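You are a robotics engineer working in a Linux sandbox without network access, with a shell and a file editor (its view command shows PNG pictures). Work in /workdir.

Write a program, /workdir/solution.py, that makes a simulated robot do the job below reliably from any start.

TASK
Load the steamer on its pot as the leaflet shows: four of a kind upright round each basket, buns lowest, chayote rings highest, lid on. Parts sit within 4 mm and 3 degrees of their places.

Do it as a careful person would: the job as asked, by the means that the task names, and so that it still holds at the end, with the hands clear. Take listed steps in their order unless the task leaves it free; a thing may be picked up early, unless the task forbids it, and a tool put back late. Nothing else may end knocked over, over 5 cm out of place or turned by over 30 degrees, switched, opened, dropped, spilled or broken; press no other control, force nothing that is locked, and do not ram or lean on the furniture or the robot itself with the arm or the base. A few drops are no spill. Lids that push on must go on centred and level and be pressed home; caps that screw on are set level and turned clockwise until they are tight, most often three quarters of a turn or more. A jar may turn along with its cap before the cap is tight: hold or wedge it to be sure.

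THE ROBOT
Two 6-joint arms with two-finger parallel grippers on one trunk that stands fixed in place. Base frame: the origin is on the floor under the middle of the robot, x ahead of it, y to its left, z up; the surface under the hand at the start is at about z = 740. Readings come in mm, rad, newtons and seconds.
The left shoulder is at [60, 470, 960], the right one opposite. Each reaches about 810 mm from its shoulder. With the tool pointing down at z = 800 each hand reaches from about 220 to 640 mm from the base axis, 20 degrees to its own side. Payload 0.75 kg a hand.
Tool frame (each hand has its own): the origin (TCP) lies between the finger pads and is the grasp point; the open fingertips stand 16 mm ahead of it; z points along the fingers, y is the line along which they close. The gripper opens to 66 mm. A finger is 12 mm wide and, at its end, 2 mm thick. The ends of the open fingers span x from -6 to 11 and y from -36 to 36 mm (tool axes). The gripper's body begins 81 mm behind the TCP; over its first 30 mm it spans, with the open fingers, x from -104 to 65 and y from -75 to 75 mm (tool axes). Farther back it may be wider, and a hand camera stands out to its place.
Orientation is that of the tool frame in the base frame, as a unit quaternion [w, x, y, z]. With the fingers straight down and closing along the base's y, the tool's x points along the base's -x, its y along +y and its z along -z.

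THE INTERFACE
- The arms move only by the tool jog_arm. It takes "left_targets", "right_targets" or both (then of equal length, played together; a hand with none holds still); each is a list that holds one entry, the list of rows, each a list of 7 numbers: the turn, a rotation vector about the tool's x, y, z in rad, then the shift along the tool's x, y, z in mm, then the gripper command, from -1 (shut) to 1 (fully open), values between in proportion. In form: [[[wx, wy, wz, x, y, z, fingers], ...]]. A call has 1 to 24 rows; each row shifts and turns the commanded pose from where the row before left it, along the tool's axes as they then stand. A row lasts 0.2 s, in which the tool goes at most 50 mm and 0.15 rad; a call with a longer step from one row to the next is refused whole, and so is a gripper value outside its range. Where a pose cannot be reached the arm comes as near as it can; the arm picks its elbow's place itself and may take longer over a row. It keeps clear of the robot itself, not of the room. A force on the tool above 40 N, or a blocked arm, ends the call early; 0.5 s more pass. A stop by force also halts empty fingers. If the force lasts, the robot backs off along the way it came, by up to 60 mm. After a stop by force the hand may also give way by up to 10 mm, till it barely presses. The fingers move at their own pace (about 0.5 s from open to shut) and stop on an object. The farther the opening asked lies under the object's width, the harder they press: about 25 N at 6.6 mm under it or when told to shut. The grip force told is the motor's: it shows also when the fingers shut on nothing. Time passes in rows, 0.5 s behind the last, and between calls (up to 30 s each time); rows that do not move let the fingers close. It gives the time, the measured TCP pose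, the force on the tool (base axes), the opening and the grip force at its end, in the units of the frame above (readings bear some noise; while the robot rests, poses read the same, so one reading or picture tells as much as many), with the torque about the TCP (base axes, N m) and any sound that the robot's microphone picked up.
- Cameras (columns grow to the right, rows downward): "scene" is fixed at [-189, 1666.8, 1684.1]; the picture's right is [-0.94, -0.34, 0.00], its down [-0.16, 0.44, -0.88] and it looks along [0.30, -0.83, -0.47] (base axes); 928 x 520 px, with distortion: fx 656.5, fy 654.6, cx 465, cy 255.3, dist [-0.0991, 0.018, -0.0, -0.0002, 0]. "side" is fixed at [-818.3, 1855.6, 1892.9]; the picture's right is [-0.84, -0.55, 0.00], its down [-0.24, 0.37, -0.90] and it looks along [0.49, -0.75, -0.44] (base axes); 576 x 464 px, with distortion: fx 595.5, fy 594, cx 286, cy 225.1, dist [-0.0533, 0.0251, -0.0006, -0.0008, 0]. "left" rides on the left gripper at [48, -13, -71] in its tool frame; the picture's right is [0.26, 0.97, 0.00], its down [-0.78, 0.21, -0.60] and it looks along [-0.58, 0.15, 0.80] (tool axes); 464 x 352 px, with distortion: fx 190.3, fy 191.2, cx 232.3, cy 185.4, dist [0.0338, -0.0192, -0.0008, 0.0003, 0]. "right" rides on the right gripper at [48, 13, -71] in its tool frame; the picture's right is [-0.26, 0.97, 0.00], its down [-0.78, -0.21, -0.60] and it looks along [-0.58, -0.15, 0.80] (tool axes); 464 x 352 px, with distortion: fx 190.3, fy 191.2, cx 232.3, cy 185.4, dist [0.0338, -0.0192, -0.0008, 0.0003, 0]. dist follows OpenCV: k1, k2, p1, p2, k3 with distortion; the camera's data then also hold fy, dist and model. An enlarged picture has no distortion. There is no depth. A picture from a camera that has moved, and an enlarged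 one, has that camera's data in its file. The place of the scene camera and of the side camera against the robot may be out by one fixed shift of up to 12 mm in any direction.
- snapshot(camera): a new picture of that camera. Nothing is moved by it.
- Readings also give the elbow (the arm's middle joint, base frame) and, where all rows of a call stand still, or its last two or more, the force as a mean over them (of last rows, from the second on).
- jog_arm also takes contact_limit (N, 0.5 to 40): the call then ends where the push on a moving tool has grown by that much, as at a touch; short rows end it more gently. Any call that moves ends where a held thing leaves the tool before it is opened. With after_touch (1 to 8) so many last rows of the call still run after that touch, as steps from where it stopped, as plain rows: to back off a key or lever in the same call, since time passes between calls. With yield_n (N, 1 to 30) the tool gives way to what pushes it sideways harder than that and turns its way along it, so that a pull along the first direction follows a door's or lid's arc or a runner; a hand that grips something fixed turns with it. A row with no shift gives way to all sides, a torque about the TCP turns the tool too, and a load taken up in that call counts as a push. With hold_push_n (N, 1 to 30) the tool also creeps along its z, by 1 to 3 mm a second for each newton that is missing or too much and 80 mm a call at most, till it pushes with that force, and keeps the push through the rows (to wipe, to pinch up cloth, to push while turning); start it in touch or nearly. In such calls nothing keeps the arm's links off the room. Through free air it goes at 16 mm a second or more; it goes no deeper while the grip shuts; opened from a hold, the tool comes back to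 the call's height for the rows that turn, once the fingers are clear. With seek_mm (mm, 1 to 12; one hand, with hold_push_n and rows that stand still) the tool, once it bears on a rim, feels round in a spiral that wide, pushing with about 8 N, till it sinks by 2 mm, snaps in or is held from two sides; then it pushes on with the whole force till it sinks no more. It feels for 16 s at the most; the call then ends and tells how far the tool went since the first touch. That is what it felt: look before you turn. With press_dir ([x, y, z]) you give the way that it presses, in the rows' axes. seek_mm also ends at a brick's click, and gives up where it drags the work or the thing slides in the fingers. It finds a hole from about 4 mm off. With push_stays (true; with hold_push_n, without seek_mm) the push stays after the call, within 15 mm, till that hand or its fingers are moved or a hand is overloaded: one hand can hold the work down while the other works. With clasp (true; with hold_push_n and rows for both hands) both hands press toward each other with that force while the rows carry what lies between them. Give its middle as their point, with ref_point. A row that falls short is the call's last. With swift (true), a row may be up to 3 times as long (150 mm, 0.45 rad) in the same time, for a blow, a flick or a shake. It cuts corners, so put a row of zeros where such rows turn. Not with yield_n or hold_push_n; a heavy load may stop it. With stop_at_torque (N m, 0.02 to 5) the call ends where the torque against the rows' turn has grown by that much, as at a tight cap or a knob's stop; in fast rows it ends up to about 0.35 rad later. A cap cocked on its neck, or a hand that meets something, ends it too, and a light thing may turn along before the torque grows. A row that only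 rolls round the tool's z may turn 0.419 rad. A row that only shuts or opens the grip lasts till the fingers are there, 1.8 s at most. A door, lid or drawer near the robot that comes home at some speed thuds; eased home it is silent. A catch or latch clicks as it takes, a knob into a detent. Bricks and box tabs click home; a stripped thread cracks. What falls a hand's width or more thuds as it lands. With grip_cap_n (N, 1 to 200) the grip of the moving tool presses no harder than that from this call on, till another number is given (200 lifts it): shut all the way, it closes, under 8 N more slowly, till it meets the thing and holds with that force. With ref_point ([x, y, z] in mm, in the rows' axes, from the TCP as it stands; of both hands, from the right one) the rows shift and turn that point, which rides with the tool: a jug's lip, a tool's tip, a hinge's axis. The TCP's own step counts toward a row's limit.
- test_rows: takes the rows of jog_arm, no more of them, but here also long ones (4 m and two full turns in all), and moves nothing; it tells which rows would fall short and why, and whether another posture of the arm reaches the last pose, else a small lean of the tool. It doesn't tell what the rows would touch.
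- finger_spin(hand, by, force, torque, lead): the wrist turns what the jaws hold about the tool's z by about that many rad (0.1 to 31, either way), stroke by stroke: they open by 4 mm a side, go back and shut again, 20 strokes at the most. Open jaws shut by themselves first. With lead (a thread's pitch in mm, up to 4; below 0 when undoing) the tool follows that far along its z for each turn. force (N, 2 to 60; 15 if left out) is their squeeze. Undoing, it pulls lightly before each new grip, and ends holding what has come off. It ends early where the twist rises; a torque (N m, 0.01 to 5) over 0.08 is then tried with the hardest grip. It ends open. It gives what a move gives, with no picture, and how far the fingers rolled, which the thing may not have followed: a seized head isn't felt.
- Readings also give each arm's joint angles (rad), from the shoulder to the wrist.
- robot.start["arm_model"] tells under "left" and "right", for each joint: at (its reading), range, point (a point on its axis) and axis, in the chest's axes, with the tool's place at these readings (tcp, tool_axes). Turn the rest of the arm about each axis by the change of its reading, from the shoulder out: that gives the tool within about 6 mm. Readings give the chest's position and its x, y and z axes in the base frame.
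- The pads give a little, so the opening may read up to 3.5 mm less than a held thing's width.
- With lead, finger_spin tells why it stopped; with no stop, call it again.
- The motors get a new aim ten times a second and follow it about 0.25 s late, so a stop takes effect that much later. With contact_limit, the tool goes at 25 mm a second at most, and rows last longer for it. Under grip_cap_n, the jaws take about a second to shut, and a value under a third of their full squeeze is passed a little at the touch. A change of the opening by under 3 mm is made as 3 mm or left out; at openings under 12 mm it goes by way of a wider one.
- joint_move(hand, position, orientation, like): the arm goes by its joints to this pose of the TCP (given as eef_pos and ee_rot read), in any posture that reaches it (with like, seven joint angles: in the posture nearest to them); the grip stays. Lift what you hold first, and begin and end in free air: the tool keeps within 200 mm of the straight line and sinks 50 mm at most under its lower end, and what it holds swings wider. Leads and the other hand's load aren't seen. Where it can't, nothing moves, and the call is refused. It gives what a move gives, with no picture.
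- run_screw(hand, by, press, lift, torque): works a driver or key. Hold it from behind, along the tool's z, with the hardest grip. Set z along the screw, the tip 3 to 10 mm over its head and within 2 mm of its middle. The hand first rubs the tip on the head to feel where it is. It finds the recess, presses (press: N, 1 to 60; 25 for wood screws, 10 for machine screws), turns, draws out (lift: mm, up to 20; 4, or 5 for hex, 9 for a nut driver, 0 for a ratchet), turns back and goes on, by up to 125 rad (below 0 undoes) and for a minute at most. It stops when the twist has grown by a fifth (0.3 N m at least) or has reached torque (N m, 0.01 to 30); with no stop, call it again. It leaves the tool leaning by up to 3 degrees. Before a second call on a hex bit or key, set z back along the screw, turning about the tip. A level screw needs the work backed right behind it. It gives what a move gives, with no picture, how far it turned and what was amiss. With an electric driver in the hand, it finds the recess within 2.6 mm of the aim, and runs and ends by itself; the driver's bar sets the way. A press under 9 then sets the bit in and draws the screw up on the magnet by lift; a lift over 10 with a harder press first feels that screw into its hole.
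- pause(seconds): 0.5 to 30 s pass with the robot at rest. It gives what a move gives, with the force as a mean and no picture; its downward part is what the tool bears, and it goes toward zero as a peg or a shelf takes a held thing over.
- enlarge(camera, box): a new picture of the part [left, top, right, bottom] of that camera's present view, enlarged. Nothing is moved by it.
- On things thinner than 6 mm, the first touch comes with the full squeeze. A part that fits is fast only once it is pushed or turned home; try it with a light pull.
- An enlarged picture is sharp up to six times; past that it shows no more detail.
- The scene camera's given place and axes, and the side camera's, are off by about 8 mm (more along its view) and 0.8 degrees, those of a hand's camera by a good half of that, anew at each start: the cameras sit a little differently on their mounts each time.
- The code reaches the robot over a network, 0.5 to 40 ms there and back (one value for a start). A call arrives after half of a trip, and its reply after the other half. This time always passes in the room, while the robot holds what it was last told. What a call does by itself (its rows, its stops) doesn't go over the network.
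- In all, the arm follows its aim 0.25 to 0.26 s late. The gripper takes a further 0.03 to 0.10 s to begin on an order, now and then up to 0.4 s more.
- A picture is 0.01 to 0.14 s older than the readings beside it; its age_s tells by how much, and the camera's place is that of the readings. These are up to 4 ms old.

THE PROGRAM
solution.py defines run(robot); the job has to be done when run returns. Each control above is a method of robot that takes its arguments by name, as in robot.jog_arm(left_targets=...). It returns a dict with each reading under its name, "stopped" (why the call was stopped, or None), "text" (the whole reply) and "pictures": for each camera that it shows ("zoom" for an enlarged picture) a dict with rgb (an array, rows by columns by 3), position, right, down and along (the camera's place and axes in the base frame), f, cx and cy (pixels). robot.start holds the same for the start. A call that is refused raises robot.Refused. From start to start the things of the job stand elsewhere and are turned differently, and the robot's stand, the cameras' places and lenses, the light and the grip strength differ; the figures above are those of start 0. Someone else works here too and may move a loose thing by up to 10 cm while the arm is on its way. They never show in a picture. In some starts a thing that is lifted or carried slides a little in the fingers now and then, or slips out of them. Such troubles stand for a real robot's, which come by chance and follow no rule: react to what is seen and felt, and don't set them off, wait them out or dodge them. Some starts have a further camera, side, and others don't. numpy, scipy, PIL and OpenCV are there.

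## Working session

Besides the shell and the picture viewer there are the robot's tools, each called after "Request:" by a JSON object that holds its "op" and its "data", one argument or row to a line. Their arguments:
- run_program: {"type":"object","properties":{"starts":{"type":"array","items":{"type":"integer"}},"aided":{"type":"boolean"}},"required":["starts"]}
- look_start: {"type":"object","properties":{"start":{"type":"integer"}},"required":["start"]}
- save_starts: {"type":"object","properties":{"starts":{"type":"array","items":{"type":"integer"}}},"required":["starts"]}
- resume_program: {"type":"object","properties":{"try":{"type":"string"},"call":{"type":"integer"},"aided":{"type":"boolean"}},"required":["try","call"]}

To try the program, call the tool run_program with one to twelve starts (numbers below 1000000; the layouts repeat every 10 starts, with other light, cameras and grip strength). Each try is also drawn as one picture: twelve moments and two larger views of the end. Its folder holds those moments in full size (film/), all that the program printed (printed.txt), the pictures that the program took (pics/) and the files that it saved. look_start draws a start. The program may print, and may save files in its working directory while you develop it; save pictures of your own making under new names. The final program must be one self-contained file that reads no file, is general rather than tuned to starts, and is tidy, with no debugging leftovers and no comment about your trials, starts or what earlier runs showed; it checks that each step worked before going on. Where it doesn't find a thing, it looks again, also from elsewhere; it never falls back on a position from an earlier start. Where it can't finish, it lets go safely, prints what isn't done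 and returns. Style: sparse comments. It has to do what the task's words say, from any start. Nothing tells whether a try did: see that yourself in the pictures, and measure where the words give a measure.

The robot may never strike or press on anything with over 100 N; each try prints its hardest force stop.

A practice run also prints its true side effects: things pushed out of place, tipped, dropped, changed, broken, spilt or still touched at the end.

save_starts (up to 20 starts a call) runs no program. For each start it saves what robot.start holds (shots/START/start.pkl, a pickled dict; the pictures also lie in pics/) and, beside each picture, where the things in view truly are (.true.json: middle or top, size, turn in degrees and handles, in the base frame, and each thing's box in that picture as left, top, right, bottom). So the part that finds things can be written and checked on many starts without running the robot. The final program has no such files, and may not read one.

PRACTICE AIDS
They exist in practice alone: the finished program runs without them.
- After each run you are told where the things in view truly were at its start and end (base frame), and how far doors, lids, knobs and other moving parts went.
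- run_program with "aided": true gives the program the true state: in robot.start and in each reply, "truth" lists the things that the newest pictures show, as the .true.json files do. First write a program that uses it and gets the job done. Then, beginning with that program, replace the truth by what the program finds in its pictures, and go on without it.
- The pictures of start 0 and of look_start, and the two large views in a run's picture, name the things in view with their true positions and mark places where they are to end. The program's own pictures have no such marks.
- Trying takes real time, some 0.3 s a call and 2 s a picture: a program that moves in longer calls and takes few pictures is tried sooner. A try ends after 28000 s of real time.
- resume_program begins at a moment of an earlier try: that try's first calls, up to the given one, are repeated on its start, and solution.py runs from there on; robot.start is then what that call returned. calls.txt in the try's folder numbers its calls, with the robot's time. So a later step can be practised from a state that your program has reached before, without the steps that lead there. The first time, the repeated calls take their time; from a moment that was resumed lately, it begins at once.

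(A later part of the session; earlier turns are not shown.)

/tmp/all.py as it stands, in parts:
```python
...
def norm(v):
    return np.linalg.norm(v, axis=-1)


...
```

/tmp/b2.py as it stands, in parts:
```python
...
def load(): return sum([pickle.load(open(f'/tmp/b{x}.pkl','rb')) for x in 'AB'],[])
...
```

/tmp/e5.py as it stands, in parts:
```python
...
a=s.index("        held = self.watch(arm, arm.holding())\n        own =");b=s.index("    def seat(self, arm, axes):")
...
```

Request:
{"op": "run_program", "data": {
  "starts": [210,211,212,213,214,215,216,217,218,219]
}}

```text
start 210: the program ran to its end; ended at 1368 s after 744 calls; force stops 0; side effects: none; picture: runs/034_start210/film.png
truly, at the start (base frame, mm): small steamer pot middle [466.0, 77.0, 775.0], turned -11.0 degrees; small bamboo basket middle [334.0, 336.0, 778.0], turned -91.0 degrees; white bun middle [497.0, -170.0, 765.0], turned -8.0 degrees; white bun middle [281.0, -222.0, 765.0], turned 173.0 degrees; white bun middle [612.0, -219.0, 755.0], turned 43.0 degrees; white bun middle [439.0, -378.0, 765.0], turned 111.0 degrees; small bamboo basket middle [500.0, 333.0, 778.0], turned -66.0 degrees; yellow pork dumpling middle [570.0, -282.0, 766.0], turned 102.0 degrees; yellow pork dumpling middle [488.0, -292.0, 766.0], turned 87.0 degrees; yellow pork dumpling middle [351.0, -378.0, 766.0], turned 96.0 degrees; yellow pork dumpling middle [536.0, -364.0, 766.0], turned -62.0 degrees; small bamboo basket middle [336.0, 502.0, 778.0], turned -41.0 degrees; stuffed chayote ring middle [464.0, -73.0, 763.0], turned 30.0 degrees; stuffed chayote ring middle [284.0, -98.0, 763.0], turned -69.0 degrees; stuffed chayote ring middle [343.0, -181.0, 763.0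], turned -39.0 degrees; stuffed chayote ring middle [278.0, -407.0, 758.0], turned 35.0 degrees
truly, at the end (base frame, mm): small steamer pot middle [466.0, 77.0, 775.0], turned -11.0 degrees; small bamboo basket middle [466.0, 77.0, 830.0], turned -12.0 degrees; white bun middle [446.0, 107.0, 829.0], turned -56.0 degrees; white bun middle [487.0, 46.0, 829.0], turned 96.0 degrees; white bun middle [497.0, 98.0, 829.0], turned 69.0 degrees; white bun middle [435.0, 57.0, 829.0], turned 16.0 degrees; small bamboo basket middle [465.0, 78.0, 878.0], turned 168.0 degrees; yellow pork dumpling middle [446.0, 109.0, 878.0], turned 47.0 degrees; yellow pork dumpling middle [487.0, 46.0, 878.0], turned -136.0 degrees; yellow pork dumpling middle [497.0, 98.0, 878.0], turned -46.0 degrees; yellow pork dumpling middle [434.0, 57.0, 878.0], turned -29.0 degrees; small bamboo basket middle [466.0, 78.0, 926.0], turned -12.0 degrees; stuffed chayote ring middle [436.0, 57.0, 923.0], turned 145.0 degrees; stuffed chayote ring middle [498.0, 99.0, 923.0], turned 71.0 degrees; stuffed chayote ring middle [487.0, 47.0, 923.0], turned 110.0 degrees; stuffed chayote ring middle [446.0, 109.0, 923.0], turned 173.0 degrees
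The steamer is loaded.

start 211: the program ran to its end; ended at 1369 s after 772 calls; force stops 0; side effects: none; picture: runs/034_start211/film.png
truly, at the start (base frame, mm): small steamer pot middle [481.0, 23.0, 775.0], turned -91.0 degrees; small bamboo basket middle [341.0, 272.0, 778.0], turned -95.0 degrees; white bun middle [285.0, -293.0, 765.0], turned 163.0 degrees; white bun middle [329.0, -111.0, 765.0], turned -103.0 degrees; white bun middle [367.0, -305.0, 765.0], turned -165.0 degrees; white bun middle [374.0, -429.0, 765.0], turned 20.0 degrees; small bamboo basket middle [506.0, 259.0, 778.0], turned -70.0 degrees; yellow pork dumpling middle [580.0, -348.0, 766.0], turned 34.0 degrees; yellow pork dumpling middle [447.0, -401.0, 766.0], turned 78.0 degrees; yellow pork dumpling middle [566.0, -262.0, 766.0], turned -92.0 degrees; yellow pork dumpling middle [512.0, -226.0, 766.0], turned -78.0 degrees; small bamboo basket middle [354.0, 437.0, 778.0], turned -45.0 degrees; stuffed chayote ring middle [417.0, -164.0, 763.0], turned -110.0 degrees; stuffed chayote ring middle [342.0, -367.0, 763.0], turned 104.0 degrees; stuffed chayote ring middle [260.0, -379.0, 759.0], turned 135.0 degrees; stuffed chayote ring middle [558.0, -148.0, 763.0], turned 55.0 degrees
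truly, at the end (base frame, mm): small steamer pot middle [481.0, 23.0, 775.0], turned -91.0 degrees; small bamboo basket middle [480.0, 22.0, 830.0], turned 89.0 degrees; white bun middle [507.0, 48.0, 829.0], turned -46.0 degrees; white bun middle [506.0, -6.0, 829.0], turned -98.0 degrees; white bun middle [454.0, -3.0, 829.0], turned -71.0 degrees; white bun middle [454.0, 50.0, 829.0], turned -23.0 degrees; small bamboo basket middle [481.0, 22.0, 878.0], turned 89.0 degrees; yellow pork dumpling middle [455.0, 49.0, 878.0], turned -100.0 degrees; yellow pork dumpling middle [456.0, -4.0, 878.0], turned 120.0 degrees; yellow pork dumpling middle [507.0, 48.0, 878.0], turned 115.0 degrees; yellow pork dumpling middle [506.0, -4.0, 878.0], turned 85.0 degrees; small bamboo basket middle [480.0, 22.0, 926.0], turned 89.0 degrees; stuffed chayote ring middle [455.0, 50.0, 923.0], turned -80.0 degrees; stuffed chayote ring middle [507.0, 49.0, 923.0], turned -54.0 degrees; stuffed chayote ring middle [454.0, -2.0, 923.0], turned -7.0 degrees; woven steamer lid middle [480.0, 23.0, 970.0], turned -91.0 degrees
The steamer is loaded.

start 212: the program ran to its end; ended at 1359 s after 739 calls; force stops 0; side effects: none; picture: runs/034_start212/film.png
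truly, at the start (base frame, mm): small steamer pot middle [508.0, 93.0, 775.0], turned -107.0 degrees; small bamboo basket middle [380.0, 347.0, 778.0], turned -93.0 degrees; white bun middle [430.0, -93.0, 765.0], turned -92.0 degrees; white bun middle [331.0, -317.0, 765.0], turned 137.0 degrees; white bun middle [627.0, -210.0, 765.0], turned 148.0 degrees; white bun middle [365.0, -392.0, 759.0], turned -112.0 degrees; small bamboo basket middle [546.0, 339.0, 778.0], turned -68.0 degrees; yellow pork dumpling middle [335.0, -255.0, 766.0], turned 37.0 degrees; yellow pork dumpling middle [457.0, -365.0, 766.0], turned 83.0 degrees; yellow pork dumpling middle [431.0, -218.0, 766.0], turned 102.0 degrees; yellow pork dumpling middle [541.0, -198.0, 766.0], turned 34.0 degrees; small bamboo basket middle [347.0, 514.0, 778.0], turned 86.0 degrees; stuffed chayote ring middle [652.0, -288.0, 758.0], turned -57.0 degrees; stuffed chayote ring middle [324.0, -189.0, 763.0], turned 45.0 degrees; stuffed chayote ring middle [551.0, -336.0, 763.0], turned 97.0 degrees; stuffed chayote ring middle [483.0, -91.0, 763.0], turned 79.0 degrees
truly, at the end (base frame, mm): small steamer pot middle [508.0, 93.0, 775.0], turned -107.0 degrees; small bamboo basket middle [508.0, 93.0, 830.0], turned 73.0 degrees; white bun middle [525.0, 60.0, 829.0], turned -108.0 degrees; white bun middle [539.0, 111.0, 829.0], turned 4.0 degrees; white bun middle [474.0, 76.0, 829.0], turned -20.0 degrees; white bun middle [491.0, 125.0, 829.0], turned -50.0 degrees; small bamboo basket middle [508.0, 94.0, 878.0], turned -107.0 degrees; yellow pork dumpling middle [541.0, 111.0, 878.0], turned 172.0 degrees; yellow pork dumpling middle [490.0, 125.0, 878.0], turned 26.0 degrees; yellow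 pork dumpling middle [525.0, 62.0, 878.0], turned -114.0 degrees; yellow pork dumpling middle [476.0, 76.0, 878.0], turned 71.0 degrees; small bamboo basket middle [507.0, 95.0, 926.0], turned -107.0 degrees; stuffed chayote ring middle [491.0, 127.0, 923.0], turned -134.0 degrees; stuffed chayote ring middle [526.0, 62.0, 923.0], turned 176.0 degrees; stuffed chayote ring middle [474.0, 77.0, 923.0], turned -174.0 degrees; stuffed chayote ring middle [541.0, 112.0, 923.0], turned 139.0 degrees
The steamer is loaded.

start 213: the program ran to its end; ended at 1163 s after 718 calls; force stops 0; side effects: none; picture: runs/034_start213/film.png
truly, at the start (base frame, mm): small steamer pot middle [554.0, 121.0, 775.0], turned -88.0 degrees; small bamboo basket middle [441.0, 363.0, 778.0], turned -93.0 degrees; white bun middle [430.0, -171.0, 765.0], turned 2.0 degrees; white bun middle [494.0, -362.0, 755.0], turned 121.0 degrees; white bun middle [381.0, -310.0, 765.0], turned -86.0 degrees; white bun middle [437.0, -60.0, 765.0], turned 100.0 degrees; small bamboo basket middle [607.0, 355.0, 778.0], turned -68.0 degrees; yellow pork dumpling middle [334.0, -154.0, 755.0], turned -93.0 degrees; yellow pork dumpling middle [675.0, -93.0, 766.0], turned 75.0 degrees; yellow pork dumpling middle [574.0, -257.0, 766.0], turned 137.0 degrees; yellow pork dumpling middle [397.0, -1.0, 756.0], turned -97.0 degrees; small bamboo basket middle [438.0, 597.0, 778.0], turned 177.0 degrees; stuffed chayote ring middle [511.0, -282.0, 763.0], turned -133.0 degrees; stuffed chayote ring middle [528.0, -182.0, 763.0], turned -102.0 degrees; stuffed chayote ring middle [686.0, -199.0, 763.0], turned 76.0 degrees; stuffed chayote ring middle [644.0, -301.0, 763.0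], turned 155.0 degrees
truly, at the end (base frame, mm): small steamer pot middle [554.0, 121.0, 775.0], turned -88.0 degrees; small bamboo basket middle [554.0, 121.0, 830.0], turned -87.0 degrees; white bun middle [529.0, 94.0, 829.0], turned -31.0 degrees; white bun middle [527.0, 145.0, 829.0], turned 31.0 degrees; white bun middle [579.0, 148.0, 829.0], turned -11.0 degrees; white bun middle [582.0, 96.0, 829.0], turned 120.0 degrees; small bamboo basket middle [555.0, 121.0, 878.0], turned -87.0 degrees; yellow pork dumpling middle [581.0, 97.0, 878.0], turned 77.0 degrees; yellow pork dumpling middle [530.0, 94.0, 878.0], turned 14.0 degrees; yellow pork dumpling middle [579.0, 149.0, 878.0], turned -152.0 degrees; yellow pork dumpling middle [528.0, 144.0, 878.0], turned -37.0 degrees; small bamboo basket middle [554.0, 121.0, 926.0], turned -87.0 degrees; stuffed chayote ring middle [530.0, 93.0, 923.0], turned -158.0 degrees; stuffed chayote ring middle [527.0, 147.0, 923.0], turned -15.0 degrees; stuffed chayote ring middle [579.0, 148.0, 923.0], turned -175.0 degrees; woven steamer lid middle [555.0, 121.0, 970.0], turned 4.0 degrees
The steamer is loaded.

start 214: the program ran to its end; ended at 1313 s after 720 calls; force stops 0; side effects: none; picture: runs/034_start214/film.png
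truly, at the start (base frame, mm): small steamer pot middle [481.0, 135.0, 775.0], turned 76.0 degrees; small bamboo basket middle [350.0, 384.0, 778.0], turned -92.0 degrees; white bun middle [292.0, -116.0, 765.0], turned 166.0 degrees; white bun middle [281.0, -45.0, 765.0], turned -158.0 degrees; white bun middle [323.0, -175.0, 765.0], turned 37.0 degrees; white bun middle [630.0, -95.0, 753.0], turned 115.0 degrees; small bamboo basket middle [516.0, 379.0, 778.0], turned -67.0 degrees; yellow pork dumpling middle [447.0, -21.0, 766.0], turned 92.0 degrees; yellow pork dumpling middle [284.0, -251.0, 766.0], turned 152.0 degrees; yellow pork dumpling middle [497.0, -374.0, 755.0], turned -174.0 degrees; yellow pork dumpling middle [523.0, -165.0, 766.0], turned 77.0 degrees; small bamboo basket middle [355.0, 550.0, 778.0], turned -42.0 degrees; stuffed chayote ring middle [420.0, -105.0, 763.0], turned 104.0 degrees; stuffed chayote ring middle [355.0, -291.0, 763.0], turned -93.0 degrees; stuffed chayote ring middle [610.0, -216.0, 753.0], turned 74.0 degrees; stuffed chayote ring middle [425.0, -176.0, 763.0], turned 172.0 degrees
truly, at the end (base frame, mm): small steamer pot middle [481.0, 135.0, 775.0], turned 76.0 degrees; small bamboo basket middle [480.0, 135.0, 830.0], turned 76.0 degrees; white bun middle [513.0, 157.0, 829.0], turned -63.0 degrees; white bun middle [499.0, 104.0, 829.0], turned -59.0 degrees; white bun middle [448.0, 115.0, 829.0], turned -14.0 degrees; white bun middle [461.0, 166.0, 829.0], turned 121.0 degrees; small bamboo basket middle [480.0, 135.0, 878.0], turned 77.0 degrees; yellow pork dumpling middle [500.0, 103.0, 878.0], turned 30.0 degrees; yellow pork dumpling middle [461.0, 165.0, 878.0], turned 28.0 degrees; yellow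 pork dumpling middle [448.0, 115.0, 878.0], turned 129.0 degrees; yellow pork dumpling middle [513.0, 154.0, 878.0], turned -133.0 degrees; small bamboo basket middle [480.0, 135.0, 926.0], turned -104.0 degrees; stuffed chayote ring middle [499.0, 103.0, 923.0], turned 104.0 degrees; stuffed chayote ring middle [461.0, 166.0, 923.0], turned -112.0 degrees; stuffed chayote ring middle [450.0, 116.0, 923.0], turned -41.0 degrees; stuffed chayote ring middle [511.0, 155.0, 923.0], turned 78.0 degrees
The steamer is loaded.

start 215: the program ran to its end; ended at 1423 s after 777 calls; force stops 0; side effects: none; picture: runs/034_start215/film.png
truly, at the start (base frame, mm): small steamer pot middle [493.0, 39.0, 775.0], turned -173.0 degrees; small bamboo basket middle [398.0, 280.0, 778.0], turned -91.0 degrees; white bun middle [507.0, -159.0, 765.0], turned -1.0 degrees; white bun middle [326.0, -461.0, 755.0], turned -33.0 degrees; white bun middle [623.0, -200.0, 765.0], turned 142.0 degrees; white bun middle [457.0, -429.0, 765.0], turned -151.0 degrees; small bamboo basket middle [564.0, 276.0, 778.0], turned -66.0 degrees; yellow pork dumpling middle [345.0, -343.0, 766.0], turned -171.0 degrees; yellow pork dumpling middle [466.0, -371.0, 766.0], turned 128.0 degrees; yellow pork dumpling middle [332.0, -76.0, 755.0], turned -9.0 degrees; yellow pork dumpling middle [324.0, -280.0, 766.0], turned -169.0 degrees; small bamboo basket middle [402.0, 446.0, 778.0], turned -41.0 degrees; stuffed chayote ring middle [675.0, -264.0, 757.0], turned 91.0 degrees; stuffed chayote ring middle [345.0, -163.0, 763.0], turned 108.0 degrees; stuffed chayote ring middle [617.0, -424.0, 763.0], turned 95.0 degrees; stuffed chayote ring middle [585.0, -307.0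, 763.0], turned -19.0 degrees
truly, at the end (base frame, mm): small steamer pot middle [493.0, 39.0, 775.0], turned -173.0 degrees; small bamboo basket middle [493.0, 40.0, 830.0], turned -172.0 degrees; white bun middle [521.0, 17.0, 829.0], turned -134.0 degrees; white bun middle [463.0, 61.0, 829.0], turned -75.0 degrees; white bun middle [514.0, 69.0, 829.0], turned 133.0 degrees; white bun middle [470.0, 10.0, 829.0], turned -30.0 degrees; small bamboo basket middle [493.0, 40.0, 878.0], turned 8.0 degrees; yellow pork dumpling middle [515.0, 70.0, 878.0], turned -1.0 degrees; yellow pork dumpling middle [470.0, 10.0, 878.0], turned -103.0 degrees; yellow pork dumpling middle [464.0, 63.0, 878.0], turned -48.0 degrees; small bamboo basket middle [492.0, 39.0, 926.0], turned -172.0 degrees; stuffed chayote ring middle [464.0, 62.0, 923.0], turned -168.0 degrees; stuffed chayote ring middle [521.0, 17.0, 923.0], turned 129.0 degrees; stuffed chayote ring middle [470.0, 11.0, 923.0], turned -141.0 degrees; stuffed chayote ring middle [515.0, 69.0, 923.0], turned -162.0 degrees; woven steamer lid middle [493.0, 39.0, 970.0], turned -83.0 degrees
The steamer is loaded.

start 216: the program ran to its end; ended at 1116 s after 638 calls; force stops 0; side effects: none; picture: runs/034_start216/film.png
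truly, at the start (base frame, mm): small steamer pot middle [542.0, -19.0, 775.0], turned -90.0 degrees; small bamboo basket middle [387.0, 203.0, 778.0], turned -88.0 degrees; white bun middle [650.0, -438.0, 765.0], turned 86.0 degrees; white bun middle [370.0, -254.0, 765.0], turned 1.0 degrees; white bun middle [488.0, -381.0, 765.0], turned -137.0 degrees; white bun middle [543.0, -474.0, 765.0], turned 61.0 degrees; small bamboo basket middle [553.0, 208.0, 778.0], turned -63.0 degrees; yellow pork dumpling middle [332.0, -142.0, 755.0], turned 6.0 degrees; yellow pork dumpling middle [551.0, -390.0, 766.0], turned -19.0 degrees; yellow pork dumpling middle [434.0, -219.0, 766.0], turned 30.0 degrees; yellow pork dumpling middle [615.0, -529.0, 755.0], turned -5.0 degrees; small bamboo basket middle [352.0, 378.0, 778.0], turned 88.0 degrees; stuffed chayote ring middle [627.0, -356.0, 763.0], turned 58.0 degrees; stuffed chayote ring middle [337.0, -469.0, 763.0], turned 26.0 degrees; stuffed chayote ring middle [520.0, -181.0, 763.0], turned 75.0 degrees; stuffed chayote ring middle [629.0, -214.0, 763.0], turned -159.0 degrees
truly, at the end (base frame, mm): small steamer pot middle [507.0, -36.0, 775.0], turned -92.0 degrees; small bamboo basket middle [506.0, -36.0, 830.0], turned 89.0 degrees; white bun middle [481.0, -8.0, 829.0], turned 179.0 degrees; white bun middle [533.0, -11.0, 829.0], turned -124.0 degrees; white bun middle [480.0, -62.0, 829.0], turned -92.0 degrees; white bun middle [532.0, -62.0, 829.0], turned -133.0 degrees; small bamboo basket middle [507.0, -36.0, 878.0], turned -91.0 degrees; yellow pork dumpling middle [479.0, -62.0, 878.0], turned 66.0 degrees; yellow pork dumpling middle [533.0, -62.0, 878.0], turned -90.0 degrees; yellow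 pork dumpling middle [533.0, -10.0, 878.0], turned 137.0 degrees; yellow pork dumpling middle [481.0, -9.0, 878.0], turned 117.0 degrees; small bamboo basket middle [507.0, -36.0, 926.0], turned -91.0 degrees; stuffed chayote ring middle [482.0, -9.0, 923.0], turned -132.0 degrees; stuffed chayote ring middle [482.0, -61.0, 923.0], turned -27.0 degrees; stuffed chayote ring middle [534.0, -10.0, 923.0], turned -101.0 degrees; woven steamer lid middle [508.0, -35.0, 970.0], turned 89.0 degrees
The steamer is loaded.

start 217: the program ran to its end; ended at 1405 s after 781 calls; force stops 0; side effects: none; picture: runs/034_start217/film.png
truly, at the start (base frame, mm): small steamer pot middle [389.0, 103.0, 775.0], turned -6.0 degrees; small bamboo basket middle [351.0, 358.0, 778.0], turned -94.0 degrees; white bun middle [313.0, -24.0, 765.0], turned -179.0 degrees; white bun middle [586.0, -45.0, 765.0], turned -167.0 degrees; white bun middle [375.0, -388.0, 753.0], turned -63.0 degrees; white bun middle [254.0, -181.0, 755.0], turned -139.0 degrees; small bamboo basket middle [516.0, 346.0, 778.0], turned -69.0 degrees; yellow pork dumpling middle [367.0, -173.0, 766.0], turned 28.0 degrees; yellow pork dumpling middle [420.0, -81.0, 766.0], turned 126.0 degrees; yellow pork dumpling middle [633.0, -152.0, 755.0], turned 85.0 degrees; yellow pork dumpling middle [432.0, -326.0, 766.0], turned -92.0 degrees; small bamboo basket middle [363.0, 523.0, 778.0], turned -44.0 degrees; stuffed chayote ring middle [299.0, -108.0, 763.0], turned 33.0 degrees; stuffed chayote ring middle [234.0, -344.0, 757.0], turned -94.0 degrees; stuffed chayote ring middle [462.0, -216.0, 763.0], turned -20.0 degrees; stuffed chayote ring middle [571.0, -328.0, 763.0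], turned -31.0 degrees
truly, at the end (base frame, mm): small steamer pot middle [389.0, 103.0, 775.0], turned -6.0 degrees; small bamboo basket middle [388.0, 103.0, 830.0], turned -6.0 degrees; white bun middle [413.0, 74.0, 829.0], turned 129.0 degrees; white bun middle [418.0, 127.0, 829.0], turned 116.0 degrees; white bun middle [361.0, 80.0, 829.0], turned 41.0 degrees; white bun middle [365.0, 131.0, 829.0], turned 7.0 degrees; small bamboo basket middle [389.0, 104.0, 878.0], turned 174.0 degrees; yellow pork dumpling middle [417.0, 127.0, 878.0], turned 139.0 degrees; yellow pork dumpling middle [414.0, 75.0, 878.0], turned 116.0 degrees; yellow pork dumpling middle [365.0, 131.0, 878.0], turned -64.0 degrees; yellow pork dumpling middle [359.0, 79.0, 878.0], turned 136.0 degrees; small bamboo basket middle [388.0, 103.0, 926.0], turned 174.0 degrees; stuffed chayote ring middle [412.0, 77.0, 923.0], turned 55.0 degrees; stuffed chayote ring middle [366.0, 132.0, 923.0], turned -135.0 degrees; stuffed chayote ring middle [417.0, 127.0, 923.0], turned 71.0 degrees; stuffed chayote ring middle [360.0, 80.0, 923.0], turned -126.0 degrees
The steamer is loaded.

start 218: the program ran to its end; ended at 1359 s after 782 calls; force stops 0; side effects: none; picture: runs/034_start218/film.png
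truly, at the start (base frame, mm): small steamer pot middle [474.0, 22.0, 775.0], turned -3.0 degrees; small bamboo basket middle [397.0, 238.0, 778.0], turned -96.0 degrees; white bun middle [494.0, -510.0, 755.0], turned 111.0 degrees; white bun middle [405.0, -328.0, 765.0], turned 174.0 degrees; white bun middle [339.0, -359.0, 765.0], turned -155.0 degrees; white bun middle [482.0, -395.0, 765.0], turned -47.0 degrees; small bamboo basket middle [562.0, 219.0, 778.0], turned -71.0 degrees; yellow pork dumpling middle [627.0, -246.0, 766.0], turned -131.0 degrees; yellow pork dumpling middle [562.0, -346.0, 766.0], turned -10.0 degrees; yellow pork dumpling middle [546.0, -529.0, 755.0], turned 176.0 degrees; yellow pork dumpling middle [305.0, -226.0, 756.0], turned -75.0 degrees; small bamboo basket middle [415.0, 403.0, 778.0], turned -46.0 degrees; stuffed chayote ring middle [614.0, -178.0, 763.0], turned -172.0 degrees; stuffed chayote ring middle [518.0, -232.0, 763.0], turned -179.0 degrees; stuffed chayote ring middle [308.0, -419.0, 759.0], turned -160.0 degrees; stuffed chayote ring middle [323.0, -503.0, 759.0], turned -162.0 degrees
truly, at the end (base frame, mm): small steamer pot middle [474.0, 22.0, 775.0], turned -3.0 degrees; small bamboo basket middle [473.0, 22.0, 830.0], turned 177.0 degrees; white bun middle [449.0, 50.0, 829.0], turned -23.0 degrees; white bun middle [446.0, -2.0, 829.0], turned -81.0 degrees; white bun middle [497.0, -8.0, 829.0], turned -174.0 degrees; white bun middle [500.0, 46.0, 829.0], turned 51.0 degrees; small bamboo basket middle [473.0, 21.0, 878.0], turned 177.0 degrees; yellow pork dumpling middle [446.0, -4.0, 878.0], turned 152.0 degrees; yellow pork dumpling middle [501.0, 45.0, 878.0], turned 79.0 degrees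; yellow pork dumpling middle [447.0, 51.0, 878.0], turned -156.0 degrees; small bamboo basket middle [472.0, 23.0, 926.0], turned -3.0 degrees; stuffed chayote ring middle [448.0, 51.0, 923.0], turned -153.0 degrees; stuffed chayote ring middle [502.0, 46.0, 923.0], turned 28.0 degrees; stuffed chayote ring middle [444.0, -2.0, 923.0], turned -145.0 degrees; woven steamer lid middle [473.0, 23.0, 970.0], turned -93.0 degrees; black board middle [483.0, -330.0, 745.0], turned -90.0 degrees
The steamer is loaded.

start 219: the program ran to its end; ended at 1125 s after 648 calls; force stops 0; side effects: none; picture: runs/034_start219/film.png
truly, at the start (base frame, mm): small steamer pot middle [481.0, -34.0, 775.0], turned 9.0 degrees; small bamboo basket middle [381.0, 214.0, 778.0], turned -93.0 degrees; white bun middle [292.0, -443.0, 759.0], turned 94.0 degrees; white bun middle [505.0, -493.0, 765.0], turned 9.0 degrees; white bun middle [402.0, -239.0, 765.0], turned 96.0 degrees; white bun middle [402.0, -483.0, 765.0], turned 174.0 degrees; small bamboo basket middle [547.0, 206.0, 778.0], turned -68.0 degrees; yellow pork dumpling middle [638.0, -251.0, 766.0], turned -70.0 degrees; yellow pork dumpling middle [668.0, -442.0, 755.0], turned -88.0 degrees; yellow pork dumpling middle [341.0, -503.0, 756.0], turned 160.0 degrees; yellow pork dumpling middle [489.0, -411.0, 766.0], turned -168.0 degrees; small bamboo basket middle [356.0, 455.0, 775.0], turned 3.0 degrees; stuffed chayote ring middle [652.0, -312.0, 759.0], turned 108.0 degrees; stuffed chayote ring middle [553.0, -261.0, 763.0], turned -93.0 degrees; stuffed chayote ring middle [419.0, -342.0, 763.0], turned -103.0 degrees; stuffed chayote ring middle [589.0, -495.0, 763.0],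 turned -177.0 degrees
truly, at the end (base frame, mm): small steamer pot middle [481.0, -34.0, 775.0], turned 9.0 degrees; small bamboo basket middle [478.0, -33.0, 878.0], turned -172.0 degrees; white bun middle [509.0, -56.0, 829.0], turned -77.0 degrees; white bun middle [459.0, -64.0, 829.0], turned 59.0 degrees; white bun middle [500.0, -4.0, 829.0], turned -17.0 degrees; white bun middle [449.0, -12.0, 829.0], turned 96.0 degrees; small bamboo basket middle [478.0, -33.0, 926.0], turned -171.0 degrees; yellow pork dumpling middle [508.0, -55.0, 878.0], turned -46.0 degrees; yellow pork dumpling middle [457.0, -63.0, 878.0], turned -55.0 degrees; yellow pork dumpling middle [501.0, -4.0, 878.0], turned 87.0 degrees; small bamboo basket middle [480.0, -34.0, 830.0], turned -171.0 degrees; stuffed chayote ring middle [509.0, -54.0, 923.0], turned 115.0 degrees; stuffed chayote ring middle [500.0, -3.0, 923.0], turned -20.0 degrees; stuffed chayote ring middle [457.0, -62.0, 923.0], turned -48.0 degrees; stuffed chayote ring middle [449.0, -11.0, 923.0], turned 43.0 degrees; woven steamer lid middle [478.0, -34.0, 970.0], turned -81.0 degrees
The steamer is loaded.
```

```bash
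cd /workdir; ls runs/034_start210 runs/034_start210/film | head -40; cat dev/ev.py
```

```text
runs/034_start210:
calls.txt
film
film.png
pics
printed.txt
solution.py

runs/034_start210/film:
00_0s.png
01_46s.png
02_107s.png
03_158s.png
04_227s.png
05_315s.png
06_486s.png
07_677s.png
08_841s.png
09_988s.png
10_1222s.png
11_1368s.png
exec(open('/workdir/dev/show.py').read().split("if __name__")[0])
def truths(d):
    for n,(name,k,r) in enumerate(d['log']):
        if isinstance(r,dict) and r.get('truth'): yield n,(r['truth']['things'] if isinstance(r['truth'],dict) else r['truth'])
def final(d):
    st={};pot=None
    for n,tt in truths(d):
        pot=next((t for t in tt if 'pot' in t['name']),pot)
        if not pot: continue
        for t in tt:
            c=np.array(t['centre'],float);off=c-pot['centre']
            if 'pot' in t['name'] or norm(off[:2])>60: continue
            if 'basket' in t['name'] or 'lid' in t['name']:
                if min(abs(c[2]-z) for z in(830,878,926,970))<2: st['B%d'%round((c[2]-782)/48)]=(off[:2],wrap(t['yaw']-pot['yaw'],90))
            elif min(abs(c[2]-z) for z in(829,878,923))<2:
                S=37*heading(np.radians(pot['yaw'])+degrees(45,315,90))[:,:2];i=norm(S-off[:2]).argmin();st['F%d%d'%(round((c[2]-782)/48),i)]=(off[:2]-S[i],0)
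    return st
if __name__=='__main__':
  for run in sorted(sum([glob.glob('/workdir/runs/'+a) for a in sys.argv[1:]],[])):
    run=run.split('/')[-1];d=spy(run);st=final(d);bel={};off=np.zeros(2);lv=0;last={}
    for i,n in enumerate(d['notes']):
        last[n[1]]=n
        if n[1]=='done' and not (i+1<len(d['notes']) and d['notes'][i+1][1]=='T'):
            lv+=1;w=last['watch'];off=off+(w[3]['at']-w[4]['at'])[:2];bel['B%d'%lv]=(off,n[5])
    print(run,' | '.join('%s true %s %+.0f bel %s %+.1f'%(k,st[k][0].astype(int) if k in st else '?',st[k][1] if k in st else 0,bel[k][0].round(1),bel[k][1]) for k in bel))
    print('      food',*['%.1f'%norm(v[0]) for k,v in sorted(st.items()) if k[0]=='F'])
```

```bash
cd /workdir && cat > dev/ends.py <<'EOF'
import numpy as np,sys,cv2,glob
def check(name,pot,ware,food):
    P=np.array(pot[:2],float);a=np.radians(pot[2]+45+90*np.arange(4));S=P+37*np.c_[np.cos(a),np.sin(a)]
    W=np.array(ware,float).reshape(-1,3);F=np.array(food,float).reshape(-1,2)
    print(name,'ware %.1f mm %.0f deg'%(np.linalg.norm(W[:,:2]-P,axis=1).max(),np.abs((W[:,2]-pot[2]+45)%90-45).max()),'food %.1f mm (%d listed)'%(np.linalg.norm(F[:,None]-S,axis=2).min(1).max(),len(F)))
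EOF
cat > /tmp/c34.py <<'EOF'
exec(open('/workdir/dev/ends.py').read())
check(210,(466,77,-11),[466,77,-12,465,78,168,466,78,-12],[446,107,487,46,497,98,435,57,446,109,487,46,497,98,434,57,436,57,498,99,487,47,446,109])
check(211,(481,23,-91),[480,22,89,481,22,89,480,22,89,480,23,-91],[507,48,506,-6,454,-3,454,50,455,49,456,-4,507,48,506,-4,455,50,507,49,454,-2])
check(212,(508,93,-107),[508,93,73,508,94,-107,507,95,-107],[525,60,539,111,474,76,491,125,541,111,490,125,525,62,476,76,491,127,526,62,474,77,541,112])
check(213,(554,121,-88),[554,121,-87,555,121,-87,554,121,-87,555,121,4],[529,94,527,145,579,148,582,96,581,97,530,94,579,149,528,144,530,93,527,147,579,148])
check(214,(481,135,76),[480,135,76,480,135,77,480,135,-104],[513,157,499,104,448,115,461,166,500,103,461,165,448,115,513,154,499,103,461,166,450,116,511,155])
check(215,(493,39,-173),[493,40,-172,493,40,8,492,39,-172,493,39,-83],[521,17,463,61,514,69,470,10,515,70,470,10,464,63,464,62,521,17,470,11,515,69])
check(216,(507,-36,-92),[506,-36,89,507,-36,-91,507,-36,-91,508,-35,89],[481,-8,533,-11,480,-62,532,-62,479,-62,533,-62,533,-10,481,-9,482,-9,482,-61,534,-10])
check(217,(389,103,-6),[388,103,-6,389,104,174,388,103,174],[413,74,418,127,361,80,365,131,417,127,414,75,365,131,359,79,412,77,366,132,417,127,360,80])
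check(218,(474,22,-3),[473,22,177,473,21,177,472,23,-3,473,23,-93],[449,50,446,-2,497,-8,500,46,446,-4,501,45,447,51,448,51,502,46,444,-2])
check(219,(481,-34,9),[478,-33,-172,478,-33,-171,480,-34,-171,478,-34,-81],[509,-56,459,-64,500,-4,449,-12,508,-55,457,-63,501,-4,509,-54,500,-3,457,-62,449,-11])
EOF
python3 /tmp/c34.py; python3 - <<'EOF'
import cv2,glob,numpy as np
ims=[]
for d in sorted(glob.glob('/workdir/runs/034_*')):
    im=cv2.imread(sorted(glob.glob(d+'/film/*'))[-1]);print(im.shape);break
im=cv2.imread('/workdir/runs/034_start210/film.png');print(im.shape)
EOF
```

```text
210 ware 1.4 mm 1 deg food 1.9 mm (12 listed)
211 ware 1.4 mm 0 deg food 2.5 mm (11 listed)
212 ware 2.2 mm 0 deg food 1.9 mm (12 listed)
213 ware 1.0 mm 2 deg food 2.5 mm (11 listed)
214 ware 1.0 mm 1 deg food 3.0 mm (12 listed)
215 ware 1.0 mm 1 deg food 2.0 mm (11 listed)
216 ware 1.4 mm 1 deg food 2.1 mm (11 listed)
217 ware 1.0 mm 0 deg food 2.8 mm (12 listed)
218 ware 2.2 mm 0 deg food 3.1 mm (10 listed)
219 ware 3.2 mm 1 deg food 3.0 mm (11 listed)
(400, 640, 3)
(1000, 1280, 3)
```

View /workdir/runs/034_start210/film.png

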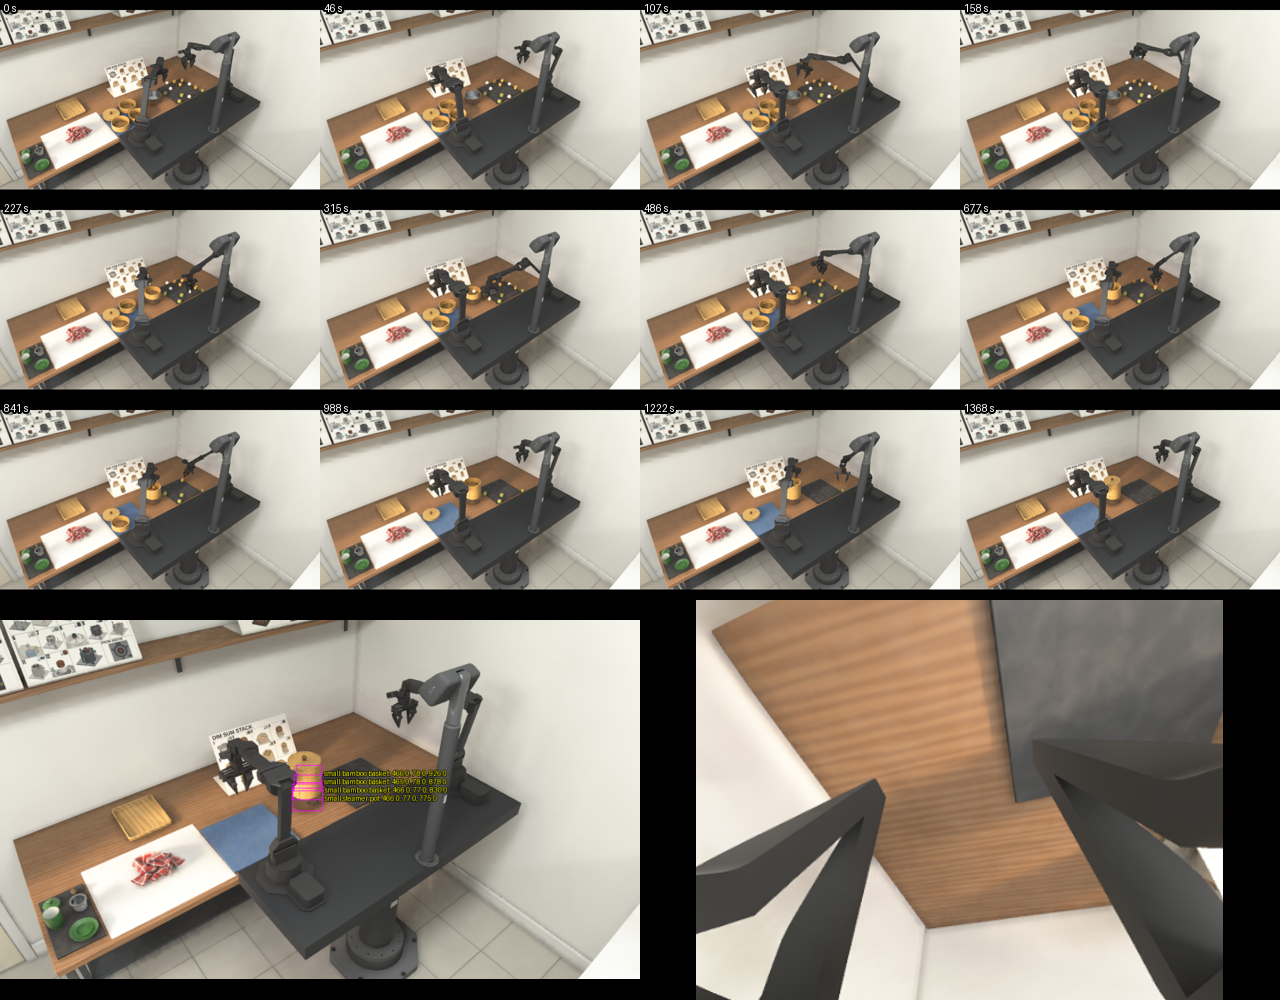

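```bash
cd /workdir && ls runs/034_start210/pics | wc -l; ls runs/034_start210/pics | tail -5; python3 - <<'EOF'
import cv2,glob,numpy as np
ims=[]
for d in sorted(glob.glob('/workdir/runs/034_*')):
    f=sorted(glob.glob(d+'/pics/*.png'))
    im=cv2.resize(cv2.imread(f[-1]),(384,290));cv2.putText(im,d[-3:]+' '+f[-1].split('/')[-1],(5,18),0,0.55,(0,0,255),2);ims.append(im)
cv2.imwrite('/workdir/v/a.png',np.vstack([np.hstack(ims[:5]),np.hstack(ims[5:])]))
EOF
```

```text
388
793_zoom.png
797_zoom.json
797_zoom.png
800_zoom.json
800_zoom.png
```

View /workdir/v/a.png

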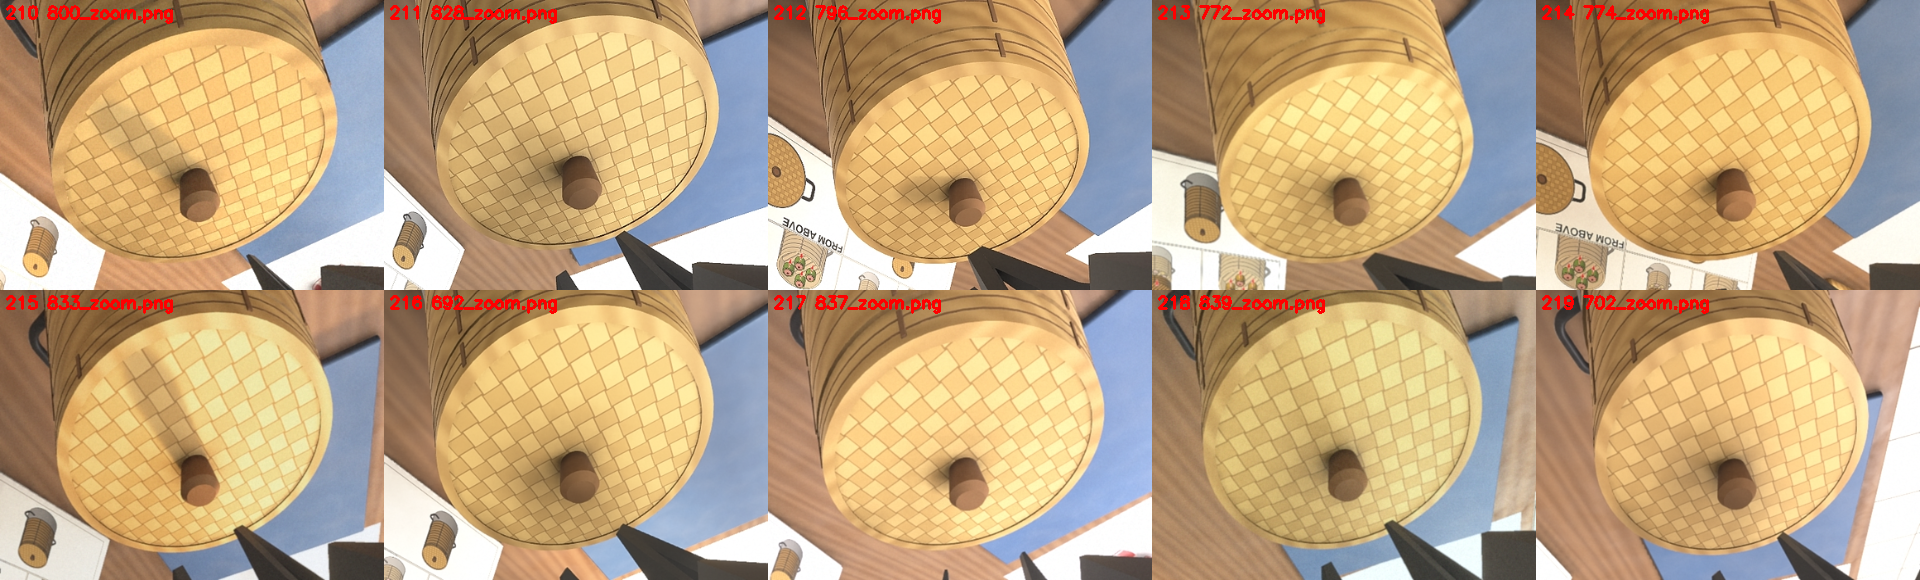

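```bash
cd /workdir && cat > dev/looks.py <<'EOF'
import cv2,glob,json,numpy as np,sys
def looks(run,pots):
    cols=[]
    for d,pot in zip(sorted(glob.glob(f'/workdir/runs/{run}_*')),pots):
        F=[]
        for f in sorted(glob.glob(d+'/pics/*_zoom.json'),key=lambda f:int(f.split('/')[-1].split('_')[0])):
            j=json.load(open(f));p=np.array(j['position'])
            if np.hypot(*(p[:2]-pot))<75 and p[2]>1000 and j['f']<520: F.append((p[2],f))
        col=[]
        for z in (1038,1086,1134):
            c=[f for h,f in F if abs(h-z)<24]
            im=cv2.resize(cv2.imread(c[-1][:-4]+'png'),(310,235)) if c else np.zeros((235,310,3),np.uint8)
            cv2.putText(im,d[-3:],(5,18),0,0.55,(0,0,255),2);col.append(im)
        cols.append(np.hstack(col))
    while len(cols)%2: cols.append(cols[0]*0)
    cv2.imwrite('/workdir/v/a.png',np.vstack([np.hstack(cols[i:i+2]) for i in range(0,len(cols),2)]))
EOF
python3 -c "
exec(open('dev/looks.py').read())
looks('034',[(466,77),(481,23),(508,93),(554,121),(481,135),(493,39),(507,-36),(389,103),(474,22),(481,-34)])"
```

```text
(no output)
```

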